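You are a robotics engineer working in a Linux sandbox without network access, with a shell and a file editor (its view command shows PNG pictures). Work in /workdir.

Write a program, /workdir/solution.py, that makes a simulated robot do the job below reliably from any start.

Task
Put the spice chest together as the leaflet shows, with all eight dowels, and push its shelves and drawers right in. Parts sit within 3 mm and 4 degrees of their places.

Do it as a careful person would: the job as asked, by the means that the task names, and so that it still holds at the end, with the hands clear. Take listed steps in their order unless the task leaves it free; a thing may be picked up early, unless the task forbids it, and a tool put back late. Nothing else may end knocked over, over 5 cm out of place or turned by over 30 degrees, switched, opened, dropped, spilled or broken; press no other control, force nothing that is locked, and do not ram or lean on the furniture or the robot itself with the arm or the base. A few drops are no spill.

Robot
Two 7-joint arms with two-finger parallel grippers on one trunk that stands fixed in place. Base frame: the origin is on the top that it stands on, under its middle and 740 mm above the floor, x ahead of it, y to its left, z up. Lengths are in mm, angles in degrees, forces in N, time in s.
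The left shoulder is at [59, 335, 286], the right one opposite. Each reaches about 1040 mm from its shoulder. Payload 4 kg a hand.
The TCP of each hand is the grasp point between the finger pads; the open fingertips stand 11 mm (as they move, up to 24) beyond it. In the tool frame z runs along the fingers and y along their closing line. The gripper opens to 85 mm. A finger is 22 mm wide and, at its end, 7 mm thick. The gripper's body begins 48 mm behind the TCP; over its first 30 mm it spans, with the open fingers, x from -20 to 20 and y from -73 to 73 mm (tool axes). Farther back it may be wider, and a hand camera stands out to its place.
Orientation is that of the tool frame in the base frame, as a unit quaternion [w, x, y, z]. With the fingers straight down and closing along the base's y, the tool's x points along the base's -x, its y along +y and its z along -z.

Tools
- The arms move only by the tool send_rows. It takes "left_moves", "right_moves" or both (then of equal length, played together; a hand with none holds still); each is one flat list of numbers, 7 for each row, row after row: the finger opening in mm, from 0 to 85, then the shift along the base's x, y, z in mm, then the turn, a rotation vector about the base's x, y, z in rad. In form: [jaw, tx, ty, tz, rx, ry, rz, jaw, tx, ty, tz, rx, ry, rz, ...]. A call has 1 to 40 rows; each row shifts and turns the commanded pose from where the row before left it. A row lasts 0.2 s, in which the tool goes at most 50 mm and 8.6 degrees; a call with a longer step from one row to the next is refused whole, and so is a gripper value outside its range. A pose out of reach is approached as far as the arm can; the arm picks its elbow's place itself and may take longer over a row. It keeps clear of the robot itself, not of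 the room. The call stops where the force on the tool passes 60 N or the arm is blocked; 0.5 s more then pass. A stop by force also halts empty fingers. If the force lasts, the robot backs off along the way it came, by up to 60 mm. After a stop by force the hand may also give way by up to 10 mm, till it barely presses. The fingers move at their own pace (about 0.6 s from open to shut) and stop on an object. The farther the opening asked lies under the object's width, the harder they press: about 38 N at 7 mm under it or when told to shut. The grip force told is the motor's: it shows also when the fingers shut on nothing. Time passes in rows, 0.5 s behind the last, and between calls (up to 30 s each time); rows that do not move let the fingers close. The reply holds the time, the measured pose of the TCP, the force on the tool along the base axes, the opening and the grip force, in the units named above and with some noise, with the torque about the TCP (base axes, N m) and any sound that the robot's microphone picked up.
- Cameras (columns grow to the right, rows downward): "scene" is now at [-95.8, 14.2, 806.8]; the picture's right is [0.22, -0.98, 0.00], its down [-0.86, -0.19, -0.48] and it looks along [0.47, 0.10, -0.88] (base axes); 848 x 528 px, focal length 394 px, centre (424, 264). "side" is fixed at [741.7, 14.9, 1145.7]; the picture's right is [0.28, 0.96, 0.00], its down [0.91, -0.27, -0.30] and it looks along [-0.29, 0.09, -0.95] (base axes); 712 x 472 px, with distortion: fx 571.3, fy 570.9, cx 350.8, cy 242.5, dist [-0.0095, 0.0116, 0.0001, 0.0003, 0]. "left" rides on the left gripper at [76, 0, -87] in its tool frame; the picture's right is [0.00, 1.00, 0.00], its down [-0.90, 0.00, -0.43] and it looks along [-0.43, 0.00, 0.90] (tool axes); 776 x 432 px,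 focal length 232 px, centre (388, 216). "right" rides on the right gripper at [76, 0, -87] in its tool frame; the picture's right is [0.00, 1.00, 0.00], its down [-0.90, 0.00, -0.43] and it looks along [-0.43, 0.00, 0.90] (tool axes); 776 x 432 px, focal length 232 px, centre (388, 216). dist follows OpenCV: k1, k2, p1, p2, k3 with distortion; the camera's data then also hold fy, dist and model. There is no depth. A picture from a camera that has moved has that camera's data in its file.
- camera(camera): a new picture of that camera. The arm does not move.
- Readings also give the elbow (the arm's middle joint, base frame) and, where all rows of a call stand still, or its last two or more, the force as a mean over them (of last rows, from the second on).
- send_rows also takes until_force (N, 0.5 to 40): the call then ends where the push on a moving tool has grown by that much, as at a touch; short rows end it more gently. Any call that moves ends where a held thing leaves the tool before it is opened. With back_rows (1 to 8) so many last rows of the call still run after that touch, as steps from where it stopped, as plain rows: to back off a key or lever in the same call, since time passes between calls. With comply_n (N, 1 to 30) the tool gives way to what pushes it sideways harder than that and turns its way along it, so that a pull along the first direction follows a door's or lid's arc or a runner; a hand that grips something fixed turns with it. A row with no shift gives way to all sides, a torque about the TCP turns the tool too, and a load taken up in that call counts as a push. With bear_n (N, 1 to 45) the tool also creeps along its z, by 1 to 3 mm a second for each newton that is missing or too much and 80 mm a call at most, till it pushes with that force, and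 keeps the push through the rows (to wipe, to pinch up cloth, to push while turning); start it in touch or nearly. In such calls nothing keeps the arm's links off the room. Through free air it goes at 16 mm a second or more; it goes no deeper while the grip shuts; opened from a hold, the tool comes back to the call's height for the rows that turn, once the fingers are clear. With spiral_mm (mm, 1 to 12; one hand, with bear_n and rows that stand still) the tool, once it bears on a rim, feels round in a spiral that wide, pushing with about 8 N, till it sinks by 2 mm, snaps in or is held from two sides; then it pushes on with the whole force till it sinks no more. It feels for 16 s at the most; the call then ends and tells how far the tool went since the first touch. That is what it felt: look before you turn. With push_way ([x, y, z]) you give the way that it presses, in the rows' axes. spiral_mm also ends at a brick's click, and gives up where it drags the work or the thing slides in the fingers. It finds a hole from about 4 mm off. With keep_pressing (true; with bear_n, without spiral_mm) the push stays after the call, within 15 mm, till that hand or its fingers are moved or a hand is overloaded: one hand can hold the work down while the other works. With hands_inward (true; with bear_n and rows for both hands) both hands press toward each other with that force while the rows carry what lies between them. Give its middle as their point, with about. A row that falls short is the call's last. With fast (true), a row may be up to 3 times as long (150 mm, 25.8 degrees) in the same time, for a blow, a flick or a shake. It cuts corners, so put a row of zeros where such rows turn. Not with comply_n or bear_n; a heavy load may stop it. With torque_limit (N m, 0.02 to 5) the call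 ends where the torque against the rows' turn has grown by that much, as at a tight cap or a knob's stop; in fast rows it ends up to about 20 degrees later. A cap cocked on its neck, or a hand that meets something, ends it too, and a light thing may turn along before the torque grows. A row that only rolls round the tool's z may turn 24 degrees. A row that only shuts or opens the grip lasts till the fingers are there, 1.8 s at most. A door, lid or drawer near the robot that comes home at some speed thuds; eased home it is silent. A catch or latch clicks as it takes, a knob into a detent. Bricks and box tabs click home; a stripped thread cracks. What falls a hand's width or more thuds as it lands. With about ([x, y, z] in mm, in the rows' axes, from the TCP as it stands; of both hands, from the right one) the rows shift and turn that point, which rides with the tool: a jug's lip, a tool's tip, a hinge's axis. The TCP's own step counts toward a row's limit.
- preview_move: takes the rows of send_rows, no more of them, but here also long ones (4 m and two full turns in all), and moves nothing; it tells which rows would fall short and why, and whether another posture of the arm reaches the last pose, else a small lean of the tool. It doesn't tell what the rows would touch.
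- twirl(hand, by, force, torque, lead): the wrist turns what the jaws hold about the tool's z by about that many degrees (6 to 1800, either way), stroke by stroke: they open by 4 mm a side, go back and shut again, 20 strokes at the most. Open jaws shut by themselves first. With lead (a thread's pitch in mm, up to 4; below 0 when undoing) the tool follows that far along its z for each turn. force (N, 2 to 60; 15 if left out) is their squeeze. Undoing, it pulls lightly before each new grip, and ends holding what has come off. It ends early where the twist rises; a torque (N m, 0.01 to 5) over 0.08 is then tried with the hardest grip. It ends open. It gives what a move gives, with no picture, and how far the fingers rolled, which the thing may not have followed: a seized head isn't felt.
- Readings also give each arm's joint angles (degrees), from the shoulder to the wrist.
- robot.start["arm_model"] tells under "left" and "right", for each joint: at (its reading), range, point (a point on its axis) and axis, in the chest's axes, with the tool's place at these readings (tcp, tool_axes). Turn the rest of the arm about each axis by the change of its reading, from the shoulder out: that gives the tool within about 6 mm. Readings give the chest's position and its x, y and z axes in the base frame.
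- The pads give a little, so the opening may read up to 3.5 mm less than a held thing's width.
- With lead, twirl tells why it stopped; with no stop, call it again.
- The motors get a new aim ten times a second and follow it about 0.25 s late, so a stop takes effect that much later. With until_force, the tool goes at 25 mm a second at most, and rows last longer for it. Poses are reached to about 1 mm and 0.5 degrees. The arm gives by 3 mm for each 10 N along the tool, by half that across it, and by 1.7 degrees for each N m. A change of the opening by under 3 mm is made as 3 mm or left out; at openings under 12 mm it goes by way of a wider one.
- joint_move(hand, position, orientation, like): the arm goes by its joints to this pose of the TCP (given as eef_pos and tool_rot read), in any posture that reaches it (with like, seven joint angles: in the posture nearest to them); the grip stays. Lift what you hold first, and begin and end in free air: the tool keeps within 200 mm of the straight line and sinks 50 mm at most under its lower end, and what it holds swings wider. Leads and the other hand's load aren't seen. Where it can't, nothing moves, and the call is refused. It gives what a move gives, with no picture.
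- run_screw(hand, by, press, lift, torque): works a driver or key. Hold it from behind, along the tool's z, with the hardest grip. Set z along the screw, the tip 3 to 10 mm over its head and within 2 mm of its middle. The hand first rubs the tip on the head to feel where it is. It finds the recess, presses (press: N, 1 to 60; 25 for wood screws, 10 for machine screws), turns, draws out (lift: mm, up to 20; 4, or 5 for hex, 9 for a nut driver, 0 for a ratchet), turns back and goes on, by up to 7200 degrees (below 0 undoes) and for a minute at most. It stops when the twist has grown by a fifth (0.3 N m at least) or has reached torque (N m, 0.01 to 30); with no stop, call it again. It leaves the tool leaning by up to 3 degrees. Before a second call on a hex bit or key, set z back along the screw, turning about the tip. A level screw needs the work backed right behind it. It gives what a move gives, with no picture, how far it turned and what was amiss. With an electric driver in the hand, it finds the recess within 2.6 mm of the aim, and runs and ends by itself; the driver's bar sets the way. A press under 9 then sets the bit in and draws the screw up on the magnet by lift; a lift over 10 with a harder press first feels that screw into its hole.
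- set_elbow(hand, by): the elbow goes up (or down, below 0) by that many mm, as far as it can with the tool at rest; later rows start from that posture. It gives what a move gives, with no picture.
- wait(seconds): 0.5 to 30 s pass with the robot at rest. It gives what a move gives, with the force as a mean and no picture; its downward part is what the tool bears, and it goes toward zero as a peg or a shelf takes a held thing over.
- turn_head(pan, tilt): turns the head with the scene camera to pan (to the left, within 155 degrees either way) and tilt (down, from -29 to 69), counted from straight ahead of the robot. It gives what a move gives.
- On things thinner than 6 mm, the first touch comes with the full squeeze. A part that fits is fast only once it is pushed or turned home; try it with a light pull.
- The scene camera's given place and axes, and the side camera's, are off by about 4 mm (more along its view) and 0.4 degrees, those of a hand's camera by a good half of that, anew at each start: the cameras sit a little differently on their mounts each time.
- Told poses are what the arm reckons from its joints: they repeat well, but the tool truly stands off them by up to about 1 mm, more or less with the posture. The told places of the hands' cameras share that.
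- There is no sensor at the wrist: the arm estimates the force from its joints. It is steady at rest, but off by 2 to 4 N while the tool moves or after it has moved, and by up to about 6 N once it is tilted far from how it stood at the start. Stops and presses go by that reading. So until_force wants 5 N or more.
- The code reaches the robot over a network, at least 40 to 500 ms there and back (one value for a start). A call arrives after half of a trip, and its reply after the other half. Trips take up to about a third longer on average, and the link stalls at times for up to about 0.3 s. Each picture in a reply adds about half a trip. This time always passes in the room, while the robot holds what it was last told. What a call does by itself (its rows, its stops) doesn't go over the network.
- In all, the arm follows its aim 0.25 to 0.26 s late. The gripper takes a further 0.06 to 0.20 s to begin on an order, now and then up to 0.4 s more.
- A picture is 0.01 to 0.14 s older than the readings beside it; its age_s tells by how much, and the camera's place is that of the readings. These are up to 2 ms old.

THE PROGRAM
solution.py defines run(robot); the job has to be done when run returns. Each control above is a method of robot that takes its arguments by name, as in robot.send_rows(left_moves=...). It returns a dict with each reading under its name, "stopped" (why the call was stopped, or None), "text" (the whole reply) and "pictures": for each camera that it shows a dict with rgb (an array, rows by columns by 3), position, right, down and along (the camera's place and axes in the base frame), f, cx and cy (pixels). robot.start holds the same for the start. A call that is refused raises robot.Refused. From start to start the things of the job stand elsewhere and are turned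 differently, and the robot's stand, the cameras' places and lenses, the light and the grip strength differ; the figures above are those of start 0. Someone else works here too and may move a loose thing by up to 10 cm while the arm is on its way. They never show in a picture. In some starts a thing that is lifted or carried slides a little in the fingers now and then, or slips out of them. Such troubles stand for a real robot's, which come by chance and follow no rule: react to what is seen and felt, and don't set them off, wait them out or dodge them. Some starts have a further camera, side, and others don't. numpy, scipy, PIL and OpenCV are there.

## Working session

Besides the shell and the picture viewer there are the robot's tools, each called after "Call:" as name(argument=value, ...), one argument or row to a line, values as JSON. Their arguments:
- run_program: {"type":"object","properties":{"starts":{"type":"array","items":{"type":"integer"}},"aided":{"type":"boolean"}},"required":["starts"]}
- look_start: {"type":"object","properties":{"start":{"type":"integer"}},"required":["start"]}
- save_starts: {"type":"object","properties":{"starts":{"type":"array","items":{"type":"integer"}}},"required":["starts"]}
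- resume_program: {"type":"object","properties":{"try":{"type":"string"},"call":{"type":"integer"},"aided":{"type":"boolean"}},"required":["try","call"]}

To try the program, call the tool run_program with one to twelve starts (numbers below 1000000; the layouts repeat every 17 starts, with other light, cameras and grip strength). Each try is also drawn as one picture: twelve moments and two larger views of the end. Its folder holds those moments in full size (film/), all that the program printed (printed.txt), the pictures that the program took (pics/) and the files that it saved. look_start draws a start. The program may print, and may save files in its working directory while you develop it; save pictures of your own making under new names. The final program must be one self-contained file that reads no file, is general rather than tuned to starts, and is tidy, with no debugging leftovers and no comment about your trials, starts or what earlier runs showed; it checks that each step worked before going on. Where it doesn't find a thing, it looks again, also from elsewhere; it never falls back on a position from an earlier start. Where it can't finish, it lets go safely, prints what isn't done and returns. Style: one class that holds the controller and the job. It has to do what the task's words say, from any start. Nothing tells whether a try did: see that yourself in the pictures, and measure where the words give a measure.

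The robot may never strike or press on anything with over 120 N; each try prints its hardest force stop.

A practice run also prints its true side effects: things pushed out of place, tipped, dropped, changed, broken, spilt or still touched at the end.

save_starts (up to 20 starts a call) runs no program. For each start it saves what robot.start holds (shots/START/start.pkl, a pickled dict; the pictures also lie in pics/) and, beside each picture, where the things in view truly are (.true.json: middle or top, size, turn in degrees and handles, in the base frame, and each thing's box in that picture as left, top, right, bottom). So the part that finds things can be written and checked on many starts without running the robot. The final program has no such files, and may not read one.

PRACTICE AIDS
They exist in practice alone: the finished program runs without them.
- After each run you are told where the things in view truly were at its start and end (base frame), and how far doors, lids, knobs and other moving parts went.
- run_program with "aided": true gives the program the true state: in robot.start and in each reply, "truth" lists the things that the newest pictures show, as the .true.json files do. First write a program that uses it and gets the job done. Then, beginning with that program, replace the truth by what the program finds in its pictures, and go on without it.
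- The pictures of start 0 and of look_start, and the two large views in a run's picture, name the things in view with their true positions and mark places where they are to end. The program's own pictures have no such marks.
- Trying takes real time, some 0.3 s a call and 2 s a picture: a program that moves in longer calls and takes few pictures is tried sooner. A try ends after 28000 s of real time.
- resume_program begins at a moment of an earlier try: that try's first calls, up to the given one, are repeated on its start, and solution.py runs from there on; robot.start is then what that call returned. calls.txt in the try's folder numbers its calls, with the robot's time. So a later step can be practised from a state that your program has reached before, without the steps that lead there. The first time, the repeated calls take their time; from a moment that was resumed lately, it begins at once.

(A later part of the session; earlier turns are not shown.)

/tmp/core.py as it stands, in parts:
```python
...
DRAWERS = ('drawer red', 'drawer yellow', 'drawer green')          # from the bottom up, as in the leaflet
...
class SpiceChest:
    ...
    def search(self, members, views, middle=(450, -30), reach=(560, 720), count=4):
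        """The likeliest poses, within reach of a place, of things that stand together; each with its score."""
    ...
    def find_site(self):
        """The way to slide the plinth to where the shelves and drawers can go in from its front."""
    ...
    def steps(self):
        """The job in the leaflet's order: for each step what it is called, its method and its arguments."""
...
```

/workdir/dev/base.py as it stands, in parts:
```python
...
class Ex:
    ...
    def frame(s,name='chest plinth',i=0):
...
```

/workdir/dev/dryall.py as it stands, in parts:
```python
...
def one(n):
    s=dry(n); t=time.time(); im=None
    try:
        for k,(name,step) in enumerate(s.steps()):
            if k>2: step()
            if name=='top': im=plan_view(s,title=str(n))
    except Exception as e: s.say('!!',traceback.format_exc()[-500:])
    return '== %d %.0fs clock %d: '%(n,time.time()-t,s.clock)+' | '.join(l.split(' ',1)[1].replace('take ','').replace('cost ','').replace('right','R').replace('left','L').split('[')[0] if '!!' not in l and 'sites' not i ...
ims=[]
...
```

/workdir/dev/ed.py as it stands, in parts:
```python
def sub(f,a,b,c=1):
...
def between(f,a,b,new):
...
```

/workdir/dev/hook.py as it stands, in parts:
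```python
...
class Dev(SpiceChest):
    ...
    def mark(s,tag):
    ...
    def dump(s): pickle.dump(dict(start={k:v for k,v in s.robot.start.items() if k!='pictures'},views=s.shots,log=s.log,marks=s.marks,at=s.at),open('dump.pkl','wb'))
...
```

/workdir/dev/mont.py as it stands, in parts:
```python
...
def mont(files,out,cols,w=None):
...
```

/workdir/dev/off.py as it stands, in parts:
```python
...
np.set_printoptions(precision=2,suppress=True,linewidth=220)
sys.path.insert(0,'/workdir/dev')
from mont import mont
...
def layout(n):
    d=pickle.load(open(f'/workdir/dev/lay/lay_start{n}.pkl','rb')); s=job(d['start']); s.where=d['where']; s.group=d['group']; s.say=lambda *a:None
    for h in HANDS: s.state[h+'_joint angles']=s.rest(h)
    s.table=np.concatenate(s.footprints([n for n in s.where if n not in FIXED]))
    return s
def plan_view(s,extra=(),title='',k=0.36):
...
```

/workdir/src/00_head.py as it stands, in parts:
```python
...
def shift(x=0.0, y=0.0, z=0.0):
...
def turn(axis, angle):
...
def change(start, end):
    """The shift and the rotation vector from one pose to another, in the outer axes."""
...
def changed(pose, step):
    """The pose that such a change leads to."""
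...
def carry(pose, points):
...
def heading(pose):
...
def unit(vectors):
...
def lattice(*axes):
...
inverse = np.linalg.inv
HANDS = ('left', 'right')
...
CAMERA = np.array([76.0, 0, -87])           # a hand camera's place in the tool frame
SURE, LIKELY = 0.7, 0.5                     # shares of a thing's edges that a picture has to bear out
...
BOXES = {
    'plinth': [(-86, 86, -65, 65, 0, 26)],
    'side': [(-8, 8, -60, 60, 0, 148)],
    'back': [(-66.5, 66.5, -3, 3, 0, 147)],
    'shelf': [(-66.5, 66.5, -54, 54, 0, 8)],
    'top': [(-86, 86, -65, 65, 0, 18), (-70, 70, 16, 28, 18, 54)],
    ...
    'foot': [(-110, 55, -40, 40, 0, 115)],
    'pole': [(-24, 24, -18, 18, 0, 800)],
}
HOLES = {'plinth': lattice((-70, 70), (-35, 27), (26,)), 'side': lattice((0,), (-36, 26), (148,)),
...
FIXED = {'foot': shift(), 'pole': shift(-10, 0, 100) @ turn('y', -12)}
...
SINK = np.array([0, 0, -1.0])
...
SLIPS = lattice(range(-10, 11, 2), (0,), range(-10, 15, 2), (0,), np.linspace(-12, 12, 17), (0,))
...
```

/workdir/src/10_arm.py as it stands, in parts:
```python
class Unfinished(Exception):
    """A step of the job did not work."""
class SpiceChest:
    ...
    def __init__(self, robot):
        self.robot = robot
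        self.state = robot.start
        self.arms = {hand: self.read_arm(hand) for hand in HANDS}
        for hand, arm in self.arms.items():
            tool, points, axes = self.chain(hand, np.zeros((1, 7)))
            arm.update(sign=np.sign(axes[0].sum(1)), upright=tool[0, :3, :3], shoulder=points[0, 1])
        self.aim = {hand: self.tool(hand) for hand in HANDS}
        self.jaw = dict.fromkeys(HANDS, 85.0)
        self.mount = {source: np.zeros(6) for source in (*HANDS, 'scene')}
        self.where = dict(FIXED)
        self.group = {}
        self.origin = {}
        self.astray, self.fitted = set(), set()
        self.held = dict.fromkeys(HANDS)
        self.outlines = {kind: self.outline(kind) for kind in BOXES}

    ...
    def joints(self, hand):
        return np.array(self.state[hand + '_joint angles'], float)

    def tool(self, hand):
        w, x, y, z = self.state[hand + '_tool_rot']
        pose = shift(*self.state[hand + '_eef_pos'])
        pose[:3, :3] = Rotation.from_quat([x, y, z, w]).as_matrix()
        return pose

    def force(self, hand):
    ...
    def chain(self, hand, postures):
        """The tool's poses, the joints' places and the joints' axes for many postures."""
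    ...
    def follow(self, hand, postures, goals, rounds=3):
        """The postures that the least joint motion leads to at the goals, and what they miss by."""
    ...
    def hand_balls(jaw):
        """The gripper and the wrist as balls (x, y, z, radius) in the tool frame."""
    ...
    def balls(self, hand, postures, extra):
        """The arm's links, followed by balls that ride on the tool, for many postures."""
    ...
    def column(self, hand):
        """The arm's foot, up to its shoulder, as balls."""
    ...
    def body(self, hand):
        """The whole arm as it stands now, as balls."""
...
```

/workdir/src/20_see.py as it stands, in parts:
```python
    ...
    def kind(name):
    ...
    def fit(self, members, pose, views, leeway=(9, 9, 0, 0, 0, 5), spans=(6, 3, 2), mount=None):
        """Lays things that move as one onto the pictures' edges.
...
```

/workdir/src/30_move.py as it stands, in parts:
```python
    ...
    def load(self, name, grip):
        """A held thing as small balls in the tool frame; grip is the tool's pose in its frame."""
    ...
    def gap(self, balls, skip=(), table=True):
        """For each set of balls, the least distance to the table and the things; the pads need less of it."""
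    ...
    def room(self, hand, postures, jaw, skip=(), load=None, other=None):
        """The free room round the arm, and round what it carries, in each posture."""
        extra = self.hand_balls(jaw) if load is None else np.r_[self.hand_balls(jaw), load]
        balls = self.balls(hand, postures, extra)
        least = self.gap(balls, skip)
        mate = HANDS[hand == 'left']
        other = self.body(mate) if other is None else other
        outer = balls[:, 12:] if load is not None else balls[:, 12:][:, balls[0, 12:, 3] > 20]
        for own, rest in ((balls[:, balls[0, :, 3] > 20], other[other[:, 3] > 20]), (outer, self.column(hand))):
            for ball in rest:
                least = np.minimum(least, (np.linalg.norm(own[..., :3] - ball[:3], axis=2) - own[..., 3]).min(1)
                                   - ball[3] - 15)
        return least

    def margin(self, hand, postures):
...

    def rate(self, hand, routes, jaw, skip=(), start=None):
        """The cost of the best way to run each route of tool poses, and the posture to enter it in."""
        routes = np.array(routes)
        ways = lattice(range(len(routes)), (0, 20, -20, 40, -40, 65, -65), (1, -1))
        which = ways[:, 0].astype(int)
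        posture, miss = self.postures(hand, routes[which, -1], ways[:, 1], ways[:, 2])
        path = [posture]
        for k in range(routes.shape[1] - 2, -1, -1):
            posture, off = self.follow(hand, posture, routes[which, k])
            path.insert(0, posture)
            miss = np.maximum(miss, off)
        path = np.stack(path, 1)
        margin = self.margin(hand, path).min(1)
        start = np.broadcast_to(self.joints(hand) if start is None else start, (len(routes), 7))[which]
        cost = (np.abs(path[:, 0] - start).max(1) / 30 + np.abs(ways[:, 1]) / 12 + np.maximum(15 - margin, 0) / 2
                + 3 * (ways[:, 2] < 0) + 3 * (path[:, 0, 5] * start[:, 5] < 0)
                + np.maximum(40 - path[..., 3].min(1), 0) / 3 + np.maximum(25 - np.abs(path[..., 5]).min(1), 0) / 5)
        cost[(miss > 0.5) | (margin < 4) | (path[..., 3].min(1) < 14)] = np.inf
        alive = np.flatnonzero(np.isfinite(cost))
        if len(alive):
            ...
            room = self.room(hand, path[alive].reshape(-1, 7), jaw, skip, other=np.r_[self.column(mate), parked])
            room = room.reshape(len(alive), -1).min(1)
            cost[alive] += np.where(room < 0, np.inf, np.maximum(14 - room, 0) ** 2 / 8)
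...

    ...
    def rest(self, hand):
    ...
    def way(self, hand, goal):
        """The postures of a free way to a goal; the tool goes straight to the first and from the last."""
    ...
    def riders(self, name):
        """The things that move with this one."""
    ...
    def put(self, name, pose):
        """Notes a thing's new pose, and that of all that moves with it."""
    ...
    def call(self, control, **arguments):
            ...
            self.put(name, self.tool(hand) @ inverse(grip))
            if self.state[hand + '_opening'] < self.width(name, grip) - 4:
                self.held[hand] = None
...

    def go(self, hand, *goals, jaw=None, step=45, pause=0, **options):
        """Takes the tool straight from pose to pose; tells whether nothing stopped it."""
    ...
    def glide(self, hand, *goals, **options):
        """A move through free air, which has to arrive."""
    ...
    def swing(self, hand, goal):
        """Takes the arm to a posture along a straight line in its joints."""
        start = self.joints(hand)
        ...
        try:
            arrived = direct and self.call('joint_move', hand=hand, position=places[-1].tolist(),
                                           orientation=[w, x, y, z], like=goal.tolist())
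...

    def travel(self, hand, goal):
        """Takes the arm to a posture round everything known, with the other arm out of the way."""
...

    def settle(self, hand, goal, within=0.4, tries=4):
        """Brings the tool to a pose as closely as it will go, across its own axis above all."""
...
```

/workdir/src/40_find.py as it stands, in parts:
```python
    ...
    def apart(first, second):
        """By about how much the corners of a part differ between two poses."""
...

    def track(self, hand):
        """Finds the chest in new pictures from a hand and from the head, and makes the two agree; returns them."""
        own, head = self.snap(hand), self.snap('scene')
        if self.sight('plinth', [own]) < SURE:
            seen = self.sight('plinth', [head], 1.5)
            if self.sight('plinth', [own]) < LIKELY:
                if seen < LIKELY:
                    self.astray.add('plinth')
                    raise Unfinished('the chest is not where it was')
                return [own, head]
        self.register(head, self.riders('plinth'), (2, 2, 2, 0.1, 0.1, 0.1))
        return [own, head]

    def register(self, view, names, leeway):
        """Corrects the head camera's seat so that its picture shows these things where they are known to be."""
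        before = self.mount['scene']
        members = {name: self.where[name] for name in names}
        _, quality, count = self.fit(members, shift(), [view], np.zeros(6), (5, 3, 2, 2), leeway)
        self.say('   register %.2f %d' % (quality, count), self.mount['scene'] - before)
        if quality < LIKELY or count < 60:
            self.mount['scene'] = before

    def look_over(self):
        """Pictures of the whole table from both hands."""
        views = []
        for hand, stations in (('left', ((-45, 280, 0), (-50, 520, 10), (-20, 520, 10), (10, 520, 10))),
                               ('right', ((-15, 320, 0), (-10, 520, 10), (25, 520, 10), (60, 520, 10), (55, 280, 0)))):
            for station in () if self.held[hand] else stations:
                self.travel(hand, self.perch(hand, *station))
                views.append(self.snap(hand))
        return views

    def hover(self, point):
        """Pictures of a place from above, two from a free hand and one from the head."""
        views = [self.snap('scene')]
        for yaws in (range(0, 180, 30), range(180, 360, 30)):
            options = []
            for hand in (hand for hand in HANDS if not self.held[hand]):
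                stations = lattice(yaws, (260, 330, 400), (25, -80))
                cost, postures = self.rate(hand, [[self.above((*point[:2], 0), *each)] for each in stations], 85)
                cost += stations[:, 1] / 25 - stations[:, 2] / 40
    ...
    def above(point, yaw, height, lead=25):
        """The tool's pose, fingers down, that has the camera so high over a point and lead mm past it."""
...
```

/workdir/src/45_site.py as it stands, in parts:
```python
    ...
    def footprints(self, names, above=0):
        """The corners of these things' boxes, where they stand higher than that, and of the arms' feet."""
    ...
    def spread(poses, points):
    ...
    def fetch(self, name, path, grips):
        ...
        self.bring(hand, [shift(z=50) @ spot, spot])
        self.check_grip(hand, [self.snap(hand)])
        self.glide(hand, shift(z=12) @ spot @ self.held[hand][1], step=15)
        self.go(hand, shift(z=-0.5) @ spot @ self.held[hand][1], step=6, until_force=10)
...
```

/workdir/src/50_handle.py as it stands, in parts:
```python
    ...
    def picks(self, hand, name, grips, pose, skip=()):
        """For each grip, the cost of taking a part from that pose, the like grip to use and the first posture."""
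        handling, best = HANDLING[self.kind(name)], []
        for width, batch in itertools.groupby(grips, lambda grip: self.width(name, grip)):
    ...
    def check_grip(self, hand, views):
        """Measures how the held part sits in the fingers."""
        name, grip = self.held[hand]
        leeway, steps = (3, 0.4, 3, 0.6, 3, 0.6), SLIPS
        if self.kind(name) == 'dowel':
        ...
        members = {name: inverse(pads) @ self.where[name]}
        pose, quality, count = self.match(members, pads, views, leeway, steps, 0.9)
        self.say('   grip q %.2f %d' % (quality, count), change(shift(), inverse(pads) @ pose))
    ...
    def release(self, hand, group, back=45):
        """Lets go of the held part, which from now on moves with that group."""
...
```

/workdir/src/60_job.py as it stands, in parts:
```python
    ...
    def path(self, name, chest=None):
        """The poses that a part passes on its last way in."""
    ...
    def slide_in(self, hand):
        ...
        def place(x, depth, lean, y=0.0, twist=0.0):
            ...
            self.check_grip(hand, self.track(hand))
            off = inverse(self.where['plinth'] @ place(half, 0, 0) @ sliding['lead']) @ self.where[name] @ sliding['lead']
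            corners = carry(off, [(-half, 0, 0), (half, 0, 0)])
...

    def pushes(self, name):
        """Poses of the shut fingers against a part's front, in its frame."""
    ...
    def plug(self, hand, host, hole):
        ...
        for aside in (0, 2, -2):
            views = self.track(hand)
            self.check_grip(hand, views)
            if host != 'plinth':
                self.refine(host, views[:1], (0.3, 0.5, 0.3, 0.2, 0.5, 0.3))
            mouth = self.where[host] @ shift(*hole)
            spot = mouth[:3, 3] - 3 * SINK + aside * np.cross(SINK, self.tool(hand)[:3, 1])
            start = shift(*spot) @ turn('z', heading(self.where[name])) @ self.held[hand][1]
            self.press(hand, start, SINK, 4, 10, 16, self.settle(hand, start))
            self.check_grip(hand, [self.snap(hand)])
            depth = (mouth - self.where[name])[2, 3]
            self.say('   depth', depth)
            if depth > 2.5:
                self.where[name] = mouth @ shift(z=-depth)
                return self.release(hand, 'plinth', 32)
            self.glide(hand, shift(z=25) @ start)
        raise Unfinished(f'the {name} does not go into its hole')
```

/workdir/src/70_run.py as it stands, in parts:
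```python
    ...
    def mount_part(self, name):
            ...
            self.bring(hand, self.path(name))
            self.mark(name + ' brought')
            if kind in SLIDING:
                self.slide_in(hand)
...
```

```bash
cd /workdir && cp -r src /tmp/src_027 && cat > /tmp/e.py <<'E'
import sys; sys.path.insert(0,'/workdir/dev')
from ed import *
H,A,S,M,F,T,J,R='src/00_head.py','src/10_arm.py','src/20_see.py','src/30_move.py','src/40_find.py','src/50_handle.py','src/60_job.py','src/70_run.py'
sub(H,"    'pole': [(-24, 24, -18, 18, 0, 800)],\n","    'pole': [(-24, 24, -18, 18, 0, 800), (-500, -24, -5, 5, 0, 800)],      # no arm is to reach round behind it\n")
sub(A,"(*HANDS, 'scene')}","(*HANDS, 'scene', 'watcher')}\n        self.watcher = None")
# rate with the other arm as it stands
sub(M,"def rate(self, hand, routes, jaw, skip=(), start=None):","def rate(self, hand, routes, jaw, skip=(), start=None, other=None):")
between(M,"            mate = HANDS[hand == 'left']\n            parked","            room = room.reshape(len(alive)","""            if other is None:
                mate = HANDS[hand == 'left']
                other = np.r_[self.column(mate), self.balls(mate, self.rest(mate)[None], self.hand_balls(85))[0]]
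            room = self.room(hand, path[alive].reshape(-1, 7), jaw, skip, other=other)
""")
between(M,"    def travel(","    def settle(",'''    def move(self, hand, goal):
        """Takes the arm to a posture, round everything known."""
        pose = self.chain(hand, goal[None])[0][0]
        if self.apart(self.tool(hand), pose) > 4:
            stops = self.way(hand, goal)
            if np.any(stops[0] != self.joints(hand)):
                self.glide(hand, self.chain(hand, stops[0][None])[0][0])
            for stop in stops[1:]:
                self.swing(hand, stop)
            if np.any(stops[-1] != goal):
                self.glide(hand, pose)

    def travel(self, hand, goal):
        """The same, with the other arm out of the way."""
        mate, self.watcher = HANDS[hand == 'left'], None
        self.move(mate, self.rest(mate))
        self.move(hand, goal)

''')
between(F,"    def track(","    def look_over(",'''    def track(self, hand):
        """Finds the chest in new pictures from a hand and from afar, and makes them agree; returns them."""
        own, head = self.snap(hand), self.snap('scene')
        if self.sight('plinth', [own]) < SURE:
            seen = self.sight('plinth', [head], 1.5)
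            if self.sight('plinth', [own]) < LIKELY:
                if seen < LIKELY:
                    self.astray.add('plinth')
                    raise Unfinished('the chest is not where it was')
                return [own, head]
        others = [head, dict(self.snap(self.watcher), source='watcher')] if self.watcher else [head]
        for view in others:
            self.register(view, self.riders('plinth'), (2, 2, 2, 0.1, 0.1, 0.1))
        return [own, *others]

    def register(self, view, names, leeway):
        """Corrects a camera's seat so that its picture shows these things where they are known to be."""
        before = self.mount[view['source']]
        members = {name: self.where[name] for name in names}
        _, quality, count = self.fit(members, shift(), [view], np.zeros(6), (5, 3, 2, 2), leeway)
        self.say('   register', view['source'], '%.2f %d' % (quality, count), self.mount[view['source']] - before)
        if quality < LIKELY or count < 60:
            self.mount[view['source']] = before

    def watch(self, hand, end):
        """Has the other hand look at the face of a held panel, which this one sees edge-on, until it is at end."""
        mate, (name, grip) = HANDS[hand == 'left'], self.held[hand]
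        middle = carry(self.where[name], np.reshape(BOXES[self.kind(name)][0], (3, 2)).mean(1))
        stations = lattice(range(0, 360, 20), (25, 40, 55), (0, 90, 180, 270), (330, 400, 480))
        poses = np.array([shift(*middle) @ turn('z', bearing) @ turn('y', tilt) @ self.above((0, 0, 0), roll, away, 0)
                          for bearing, tilt, roll, away in stations])
        tools = changed(self.tool(hand), np.r_[(end - self.where[name])[:3, 3], 0, 0, 0])[None]
        arm = np.r_[self.body(hand), self.balls(hand, self.follow(hand, self.joints(hand)[None], tools, 5)[0],
                                                self.hand_balls(self.jaw[hand]))[0]]
        eyes = self.spread(poses, CAMERA[None])
        lines = middle + (eyes - middle) * np.linspace(0.15, 1, 12)[:, None]
        free = np.minimum(self.gap(np.concatenate([lines, np.ones_like(lines[..., :1])], 2), [name]),
                          (np.linalg.norm(lines[:, :, None] - arm[:, :3], axis=3) - arm[:, 3]).min((1, 2)))
        facing = np.abs(unit(eyes[:, 0] - middle) @ self.tool(hand)[:3, 1])
        keep = np.flatnonzero((free > 20) & (facing > 0.45))
        if len(keep):
            cost, postures = self.rate(mate, poses[keep, None], self.jaw[mate], other=arm + (0, 0, 0, 30))
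            cost += 15 * (1 - facing[keep]) + stations[keep, 3] / 40 + np.maximum(50 - free[keep], 0) / 6
            self.say('watch', mate, '%.1f' % cost.min(), stations[keep[cost.argmin()]], facing[keep[cost.argmin()]])
            if cost.min() < 40:
                self.move(mate, postures[cost.argmin()])
                self.watcher, self.mount['watcher'] = mate, self.mount[mate]

''')
between(T,"        leeway, steps = (3, 0.4","        pads = ","")
sub(T,"views, leeway, steps, 0.9)","views, (3, 0.4, 3, 0.6, 3, 0.6), SLIPS, 0.9)")
sub('src/45_site.py',"        self.check_grip(hand, [self.snap(hand)])\n","        if self.kind(name) != 'dowel':\n            self.check_grip(hand, [self.snap(hand)])\n")
between(J,"            off = inverse(self.where['plinth'] @ place(half, 0, 0)","    def pushes(",'''            mouth = self.where['plinth'] @ place(half, 0, 0) @ sliding['lead']
            depths = carry(inverse(mouth) @ self.where[name] @ sliding['lead'], [(-half, 0, 0), (half, 0, 0)])[:, 2]
            lag = (self.aim[hand] - self.tool(hand))[:3, 3] @ mouth[:3, 2]
            self.say('   corners', depths, 'lag %.1f' % lag, change(mouth, self.where[name] @ sliding['lead']), self.force(hand))
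            entered = self.aim[hand]
            if depths.min() > 7 and lag < 3 and self.go(
                    hand, shift(*mouth[:3, 2] * (sliding['held'] - depths.mean())) @ entered, step=12, until_force=15):
                self.say('   slid', change(self.aim[hand], self.tool(hand)), self.force(hand))
                return
            self.glide(hand, shift(*-20 * mouth[:3, 2]) @ entered, step=10)
        raise Unfinished(f'the {name} does not go into its opening')

''')
between(J,"            views = self.track(hand)\n            self.check_grip(hand, views)\n            if host","        raise Unfinished(f'the {name} does not go into its hole')",'''            views = self.track(hand)
            if host != 'plinth':
                self.refine(host, views[:1], (0.3, 0.5, 0.3, 0.2, 0.5, 0.3))
            mouth = self.where[host] @ shift(*hole)
            spot = mouth[:3, 3] - 3 * SINK + aside * np.cross(SINK, self.tool(hand)[:3, 1])
            start = shift(*spot) @ turn('z', heading(self.where[name])) @ self.held[hand][1]
            trim = self.settle(hand, start)
            depth = self.press(hand, start, SINK, 4, 10, 16, trim) - 3
            if depth < 2.5:
                depth = self.press(hand, start, SINK, depth + 4, 10, 21, trim) - 3
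            self.say('   depth', depth)
            if depth >= 2.5:
                self.where[name] = mouth @ shift(z=-depth)
                return self.release(hand, 'plinth', 32)
            self.glide(hand, shift(z=3) @ start)
''')
sub(R,"            self.mark(name + ' brought')\n","""            if kind in ('side', 'back', 'shelf'):
                self.watch(hand, self.path(name)[-1])
            self.mark(name + ' brought')
""")
E
python3 /tmp/e.py && dev/mk.sh dev/body.py && grep -n 'SLIPS' src/*.py
cat > dev/dry.py <<'E'
"""Kinematic dry run: no physics, no pictures."""
import sys; sys.path.insert(0,'/workdir/dev')
from off import *
import inspect
class Refused(Exception): pass
class Dry(SpiceChest):
    def __init__(s,start):
        super().__init__(types.SimpleNamespace(start=dict(start),Refused=Refused)); s.log=[]; s.L=[]; s.clock=0; s.low=99
    def say(s,*a): s.L.append('%d '%s.clock+' '.join(map(str,a)))
    def rep(s,*a): pass
    show=rep; mark=rep; sort_out=rep
    def setq(s,h,q):
        T=s.chain(h,q[None])[0][0]; x,y,z,w=Rotation.from_matrix(T[:3,:3]).as_quat()
        s.state.update({h+'_joint angles':q,h+'_eef_pos':T[:3,3],h+'_tool_rot':[w,x,y,z],h+'_opening':s.jaw[h]})
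    def call(s,control,**k):
        if control=='joint_move':
            s.clock+=.8+np.abs(np.array(k['like'])-s.joints(k['hand'])).max()/20; s.setq(k['hand'],np.array(k['like']))
        else:
            for h in HANDS:
                T=s.tool(h); s.clock+=.4
                for r in np.reshape(k.get(h+'_moves',[]),(-1,7)):
                    T=changed(T,np.r_[r[1:4],np.degrees(r[4:])]); q,m=s.follow(h,s.joints(h)[None],T[None]); s.setq(h,q[0]); s.clock+=.2
                    if m[0]>1 or s.margin(h,q[0])<0: s.say('!!REACH',h,m[0].round(1),q[0].round(),inspect.stack()[2].function,inspect.stack()[3].function); break
        for hand, held in s.held.items():
            if held: s.put(held[0], s.tool(hand) @ inverse(held[1]))
        return True
    n=0
    def snap(s,h): return {}
    def sight(s,*a,**k): return 1
    refine=sight; check_grip=sight; calibrate=sight; register=sight; review=sight
    def grip(s,h,jaw):
        super().grip(h,jaw); f=inspect.stack()[1].frame.f_locals
        if jaw==0: s.state[h+'_opening']=f['width'] if 'handling' in f else 70 if 'grips' in f else 0
        return s.state[h+'_opening']
    def settle(s,h,goal,*a):
        r=super().settle(h,goal,*a); f=inspect.stack()[1].frame.f_locals; return r
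    def press(s,h,start,d,touch,depth,limit,trim=None):
        depth=depth-(6 if limit>30 else 4 if limit==19 else 0)
        s.go(h,shift(*d*depth)@start); return depth
def dry(n):
    d=pickle.load(open(f'/workdir/dev/lay/lay_start{n}.pkl','rb')); s=Dry(d['start']); s.where=d['where']; s.group=d['group']
    for h in HANDS: s.setq(h,s.rest(h)); s.aim[h]=s.tool(h)
    s.table=np.concatenate(s.footprints([n for n in s.where if n not in FIXED])); return s
E
python3 - <<'E'
import pickle,glob,re
for f in sorted(glob.glob('/workdir/runs/02[047]_*/dump.pkl')):
    d=pickle.load(open(f,'rb')); n=re.search(r'start(\d+)',f)[1]
    k=[t for t in d['marks'] if 'right camera' in t or 'calibrate right' in t]
    if not k: print(f,list(d['marks'])[:4]); continue
    m=pickle.loads(d['marks'][k[0]]); pickle.dump(dict(start=d['start'],where=m['where'],group=m['group']),open(f'/workdir/dev/lay/lay_start{n}.pkl','wb'))
    if n=='63':
        m2=pickle.loads(d['marks']['the side left']); m['where']['drawer green']=m2['where']['drawer green']
        pickle.dump(dict(start=d['start'],where=m['where'],group=m['group']),open(f'/workdir/dev/lay/lay_start163.pkl','wb'))
E
ls dev/lay | tr '\n' ' '
sed -i "s/for k,(name,step) in enumerate(s.steps()):/for k,(name,step,*args) in enumerate(s.steps()):/; s/if k>2: step()/if k>2: step(*args)/; s/name=='top'/name=='the top'/; s/'tight','sites'/'tight','sites','watch'/; s/.split('\[')\[0\] if/.split('[')[0 if 'watch' not in l else slice(0,1)] if/" dev/dryall.py; sed -i "s/\[0 if 'watch' not in l else slice(0,1)\]/[0]/" dev/dryall.py
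```

```text
src/00_head.py:162:SLIPS = lattice(range(-10, 11, 2), (0,), range(-10, 15, 2), (0,), np.linspace(-12, 12, 17), (0,))
src/50_handle.py:101:        pose, quality, count = self.match(members, pads, views, (3, 0.4, 3, 0.6, 3, 0.6), SLIPS, 0.9)
/workdir/runs/020_start35/dump.pkl ['survey', 'camera left', 'camera right', 'plinth dowel 0']
/workdir/runs/020_start38/dump.pkl ['survey', 'camera left', 'camera right', 'plinth dowel 0']
/workdir/runs/020_start39/dump.pkl ['survey', 'camera left', 'camera right', 'plinth dowel 0']
/workdir/runs/020_start42/dump.pkl ['survey', 'camera left', 'camera right', 'plinth dowel 0']
lay_start163.pkl lay_start17.pkl lay_start18.pkl lay_start19.pkl lay_start20.pkl lay_start21.pkl lay_start24.pkl lay_start28.pkl lay_start51.pkl lay_start53.pkl lay_start54.pkl lay_start57.pkl lay_start58.pkl lay_start60.pkl lay_start61.pkl lay_start62.pkl lay_start63.pkl lay_start64.pkl lay_start65.pkl lay_start66.pkl lay_start67.pkl 
```

```bash
cd /workdir && export OMP_NUM_THREADS=1 OPENBLAS_NUM_THREADS=1 && timeout 560 python3 dev/dryall.py 163 63 64 66 67 62 58 53 2>&1 | cut -c1-900
```

```text
== 163 31s clock 270: 92 sites [27. 31. 31. 32. 31. 29. 32. 27. 29. 28.] | drag R 1.7 21 21  | side L R 8.9 16 | watch L 27.0  | side R R 6.3 16 | watch L 19.9  | back L 6.1 6 | shelf 0 L 17.0 8 |    tight way 1.2647608518600464 | watch R 14.4  | push shelf 0 R 3.9  | 270 !! art
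    self.push_home(name)
    ~~~~~~~~~~~~~~^^^^^^
  File "/tmp/core.py", line 1614, in push_home
    self.travel(hand, posture)
    ~~~~~~~~~~~^^^^^^^^^^^^^^^
  File "/tmp/core.py", line 885, in travel
    self.move(mate, self.rest(mate))
    ~~~~~~~~~^^^^^^^^^^^^^^^^^^^^^^^
  File "/tmp/core.py", line 874, in move
    stops = self.way(hand, goal)
  File "/tmp/core.py", line 793, in way
    raise Unfinished(f'the {hand} arm finds no free way')
core.Unfinished: the left arm finds no free way

== 63 33s clock 270: 92 sites [27. 31. 28. 32. 31. 29. 32. 28. 27. 29.] | drag R 1.7 21 21  | side L R 8.9 16 | watch L 27.0  | side R R 6.3 16 | watch L 19.9  | back L 6.1 6 | shelf 0 L 17.0 8 |    tight way 1.2647608518600464 | watch R 14.4  | push shelf 0 R 3.9  | 270 !! art
    self.push_home(name)
    ~~~~~~~~~~~~~~^^^^^^
  File "/tmp/core.py", line 1614, in push_home
    self.travel(hand, posture)
    ~~~~~~~~~~~^^^^^^^^^^^^^^^
  File "/tmp/core.py", line 885, in travel
    self.move(mate, self.rest(mate))
    ~~~~~~~~~^^^^^^^^^^^^^^^^^^^^^^^
  File "/tmp/core.py", line 874, in move
    stops = self.way(hand, goal)
  File "/tmp/core.py", line 793, in way
    raise Unfinished(f'the {hand} arm finds no free way')
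core.Unfinished: the left arm finds no free way

== 64 40s clock 631: 78 sites [20. 21. 18. 23. 16. 24. 22. 18. 21. 26.] | drag R 1.4 13 13  | side L R 2.9 16 | watch L 22.3  | side R R 1.8 16 | watch L 21.3  | back L 5.0 6 | shelf 0 R 10.7 8 | watch L 13.6  | push shelf 0 R 1.3  | shelf 1 R 6.7 8 | watch L 13.6  | push shelf 1 R 1.2  | top L 17.6 12 | drawer yellow L 15.3 6 | push drawer yellow R 2.8  | fetch drawer red 9.1  | drawer red L 5.1 6 | drawer red L 3.7 6 | push drawer red R 3.0  | fetch drawer green 10.5  | drawer green L 6.5 6 | drawer green L 4.0 6 | push drawer green R 2.7 
== 66 42s clock 649: 79 sites [14. 14. 15. 20. 25. 15. 16. 14. 15. 15.] | drag L 2.0 18 18  | side L R 3.2 16 | watch L 19.9  | side R R 2.0 16 | watch L 21.7  | back L 4.6 6 | shelf 0 R 11.2 8 | watch L 13.5  | push shelf 0 R 0.9  | shelf 1 R 7.2 8 | watch L 13.5  | push shelf 1 R 1.0  | top L 11.2 12 | drawer yellow R 4.8 6 | push drawer yellow R 1.7  | drawer green L 11.2 6 |    tight way 9.999951362609863 | push drawer green R 2.3  | fetch drawer red 10.0  | drawer red L 6.1 6 | drawer red L 8.7 6 |    tight way 10.071738243103027 | push drawer red R 2.6 
== 67 45s clock 635: 80 sites [16. 15. 19. 16. 20. 21. 16. 18. 25. 19.] | drag R 2.3 23 23  | side L R 3.5 16 | watch L 21.1  | side R R 1.9 16 | watch L 21.8  | back L 6.5 6 | shelf 0 R 10.7 8 | watch L 13.6  | push shelf 0 R 1.3  | shelf 1 R 7.5 8 | watch L 13.6  | push shelf 1 R 1.2  | top L 3.1 12 | drawer yellow L 4.7 6 |    tight way 9.99994945526123 | push drawer yellow R 2.9  | fetch drawer red 10.0  | drawer red L 6.2 6 | drawer red L 6.4 6 |    tight way 7.19999885559082 | push drawer red R 3.0  | fetch drawer green 8.7  | drawer green L 4.7 6 | drawer green L 6.4 6 | push drawer green R 2.7 
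== 62 44s clock 593: 78 sites [inf inf inf inf 23. inf inf inf inf inf inf inf inf inf inf 33. inf inf inf inf inf inf inf inf inf inf 39. inf 43. 25. inf inf inf inf inf inf inf 51. inf inf inf inf inf inf inf inf inf inf 48. inf inf inf inf inf
 53. 28. 54.] | drag R 4.6 14 14  | side L R 5.6 16 | watch L 19.4  | side R R 6.9 16 | watch L 18.9  | back R 3.7 6 | shelf 0 R 20.8 8 | watch L 14.2  | push shelf 0 R 1.6  | shelf 1 R 5.5 8 | watch L 14.1  | push shelf 1 R 0.8  | top R 4.2 12 | drawer yellow R 3.3 6 | push drawer yellow R 1.5  | drawer green R 9.4 6 | push drawer green R 1.6  | fetch drawer red 7.1  | drawer red L 2.0 6 | drawer red R 4.3 6 |    tight way 7.200000762939453 | push drawer red R 2.5 
== 58 40s clock 599: 77 sites [inf inf 27. inf inf 28. inf inf inf inf 27. 30. 31. inf inf inf inf inf 40. inf inf 32. inf inf inf 34. inf inf 36. 28.] | drag R 1.6 12 12  | side L R 3.9 16 | watch L 17.8  | side R R 4.8 16 | watch L 17.9  | back R 4.8 6 | shelf 0 R 20.9 8 | watch L 13.9  | push shelf 0 R 2.1  | shelf 1 R 10.7 8 | watch L 13.6  | push shelf 1 R 1.2  | top R 3.2 12 | drawer yellow R 3.2 6 | push drawer yellow R 2.9  | drawer green R 9.6 6 | push drawer green R 2.2  | fetch drawer red 9.0  | drawer red L 4.5 6 | drawer red R 11.1 6 | push drawer red R 3.7 
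== 53 43s clock 624: 92 sites [inf 19. inf inf inf inf 20. 20. inf inf 21. 19. 23. 23. inf inf 20. 24. inf inf 19.] | drag L 4.2 25 25  | side L R 3.9 16 | watch L 19.2  | side R R 3.2 16 | watch L 19.1  | back L 6.1 6 | shelf 0 R 18.5 8 | watch L 12.9  | push shelf 0 R 1.3  | shelf 1 R 8.2 8 | watch L 11.9  | push shelf 1 R 2.0  | top L 9.0 12 | drawer yellow L 3.6 6 | push drawer yellow R 3.0  | drawer green L 8.3 6 | push drawer green R 2.9  | fetch drawer red 6.6  | drawer red L 3.4 6 | drawer red L 2.1 6 | push drawer red R 3.2 
```

```bash
cd /workdir && export OMP_NUM_THREADS=1 OPENBLAS_NUM_THREADS=1 && cat > /tmp/b.py <<'E'
import sys; sys.path.insert(0,'/workdir/dev')
from dry import *
from multiprocessing import Pool
def one(a):
    n,rem=a; s=dry(n); 
    for name,step,*args in s.steps()[3:7]: step(*args)
    P={r:s.where.pop(r) for r in rem}
    try: w=s.find_site(); ex=[(w[-1],(255,0,255))]
    except Unfinished: ex=[]
    s.where.update(P)
    return a,s.L[-1],plan_view(s,ex,str(a))
ims=[]
with Pool(2) as p:
    for a,l,im in p.imap(one,[(n,r) for n in (63,163,62,58) for r in ([],['drawer green'],list(DRAWERS))]): print(a,l[:150]); ims.append(im)
mont(ims,'/tmp/m.png',3,520)
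E
timeout 560 python3 /tmp/b.py
```

```text
(63, []) 92 sites [27. 31. 28. 32. 31. 29. 32. 28. 27. 29.]
(63, ['drawer green']) 92 sites [27. 22. 31. 28. 23. 20. 16. 18. 17. 32.]
(63, ['drawer red', 'drawer yellow', 'drawer green']) 92 sites [25. 21. 20. 20. 16. 30. inf 17. inf inf inf 17. 30. 25.]
(163, []) 92 sites [27. 31. 31. 32. 31. 29. 32. 27. 29. 28.]
(163, ['drawer green']) 92 sites [27. 22. 31. 28. 23. 20. 16. 18. 17. 32.]
(163, ['drawer red', 'drawer yellow', 'drawer green']) 92 sites [25. 21. 20. 20. 16. 30. inf 17. inf inf inf 17. 30. 25.]
(62, []) 78 sites [inf inf inf inf 23. inf inf inf inf inf inf inf inf inf inf 33. inf inf inf inf inf inf inf inf inf inf 39. inf 43. 25. inf inf inf inf inf 
(62, ['drawer green']) 78 sites [18. inf 21. inf inf inf inf 26. inf 25. inf 19. inf 25. inf inf inf inf inf 27. 29. inf 32. inf inf inf inf 28.]
(62, ['drawer red', 'drawer yellow', 'drawer green']) 78 sites [24. 18. 18. 20. 21. 18. 19. inf 13. 24. 14.]
(58, []) 77 sites [inf inf 27. inf inf 28. inf inf inf inf 27. 30. 31. inf inf inf inf inf 40. inf inf 32. inf inf inf 34. inf inf 36. 28.]
(58, ['drawer green']) 77 sites [30. inf inf inf 18. 24. 26. inf 25. 21. 30. 20. 31. 21.]
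(58, ['drawer red', 'drawer yellow', 'drawer green']) 77 sites [18. 18. 30. 18. 18. 19. 16. 14. 21. 20.]
```

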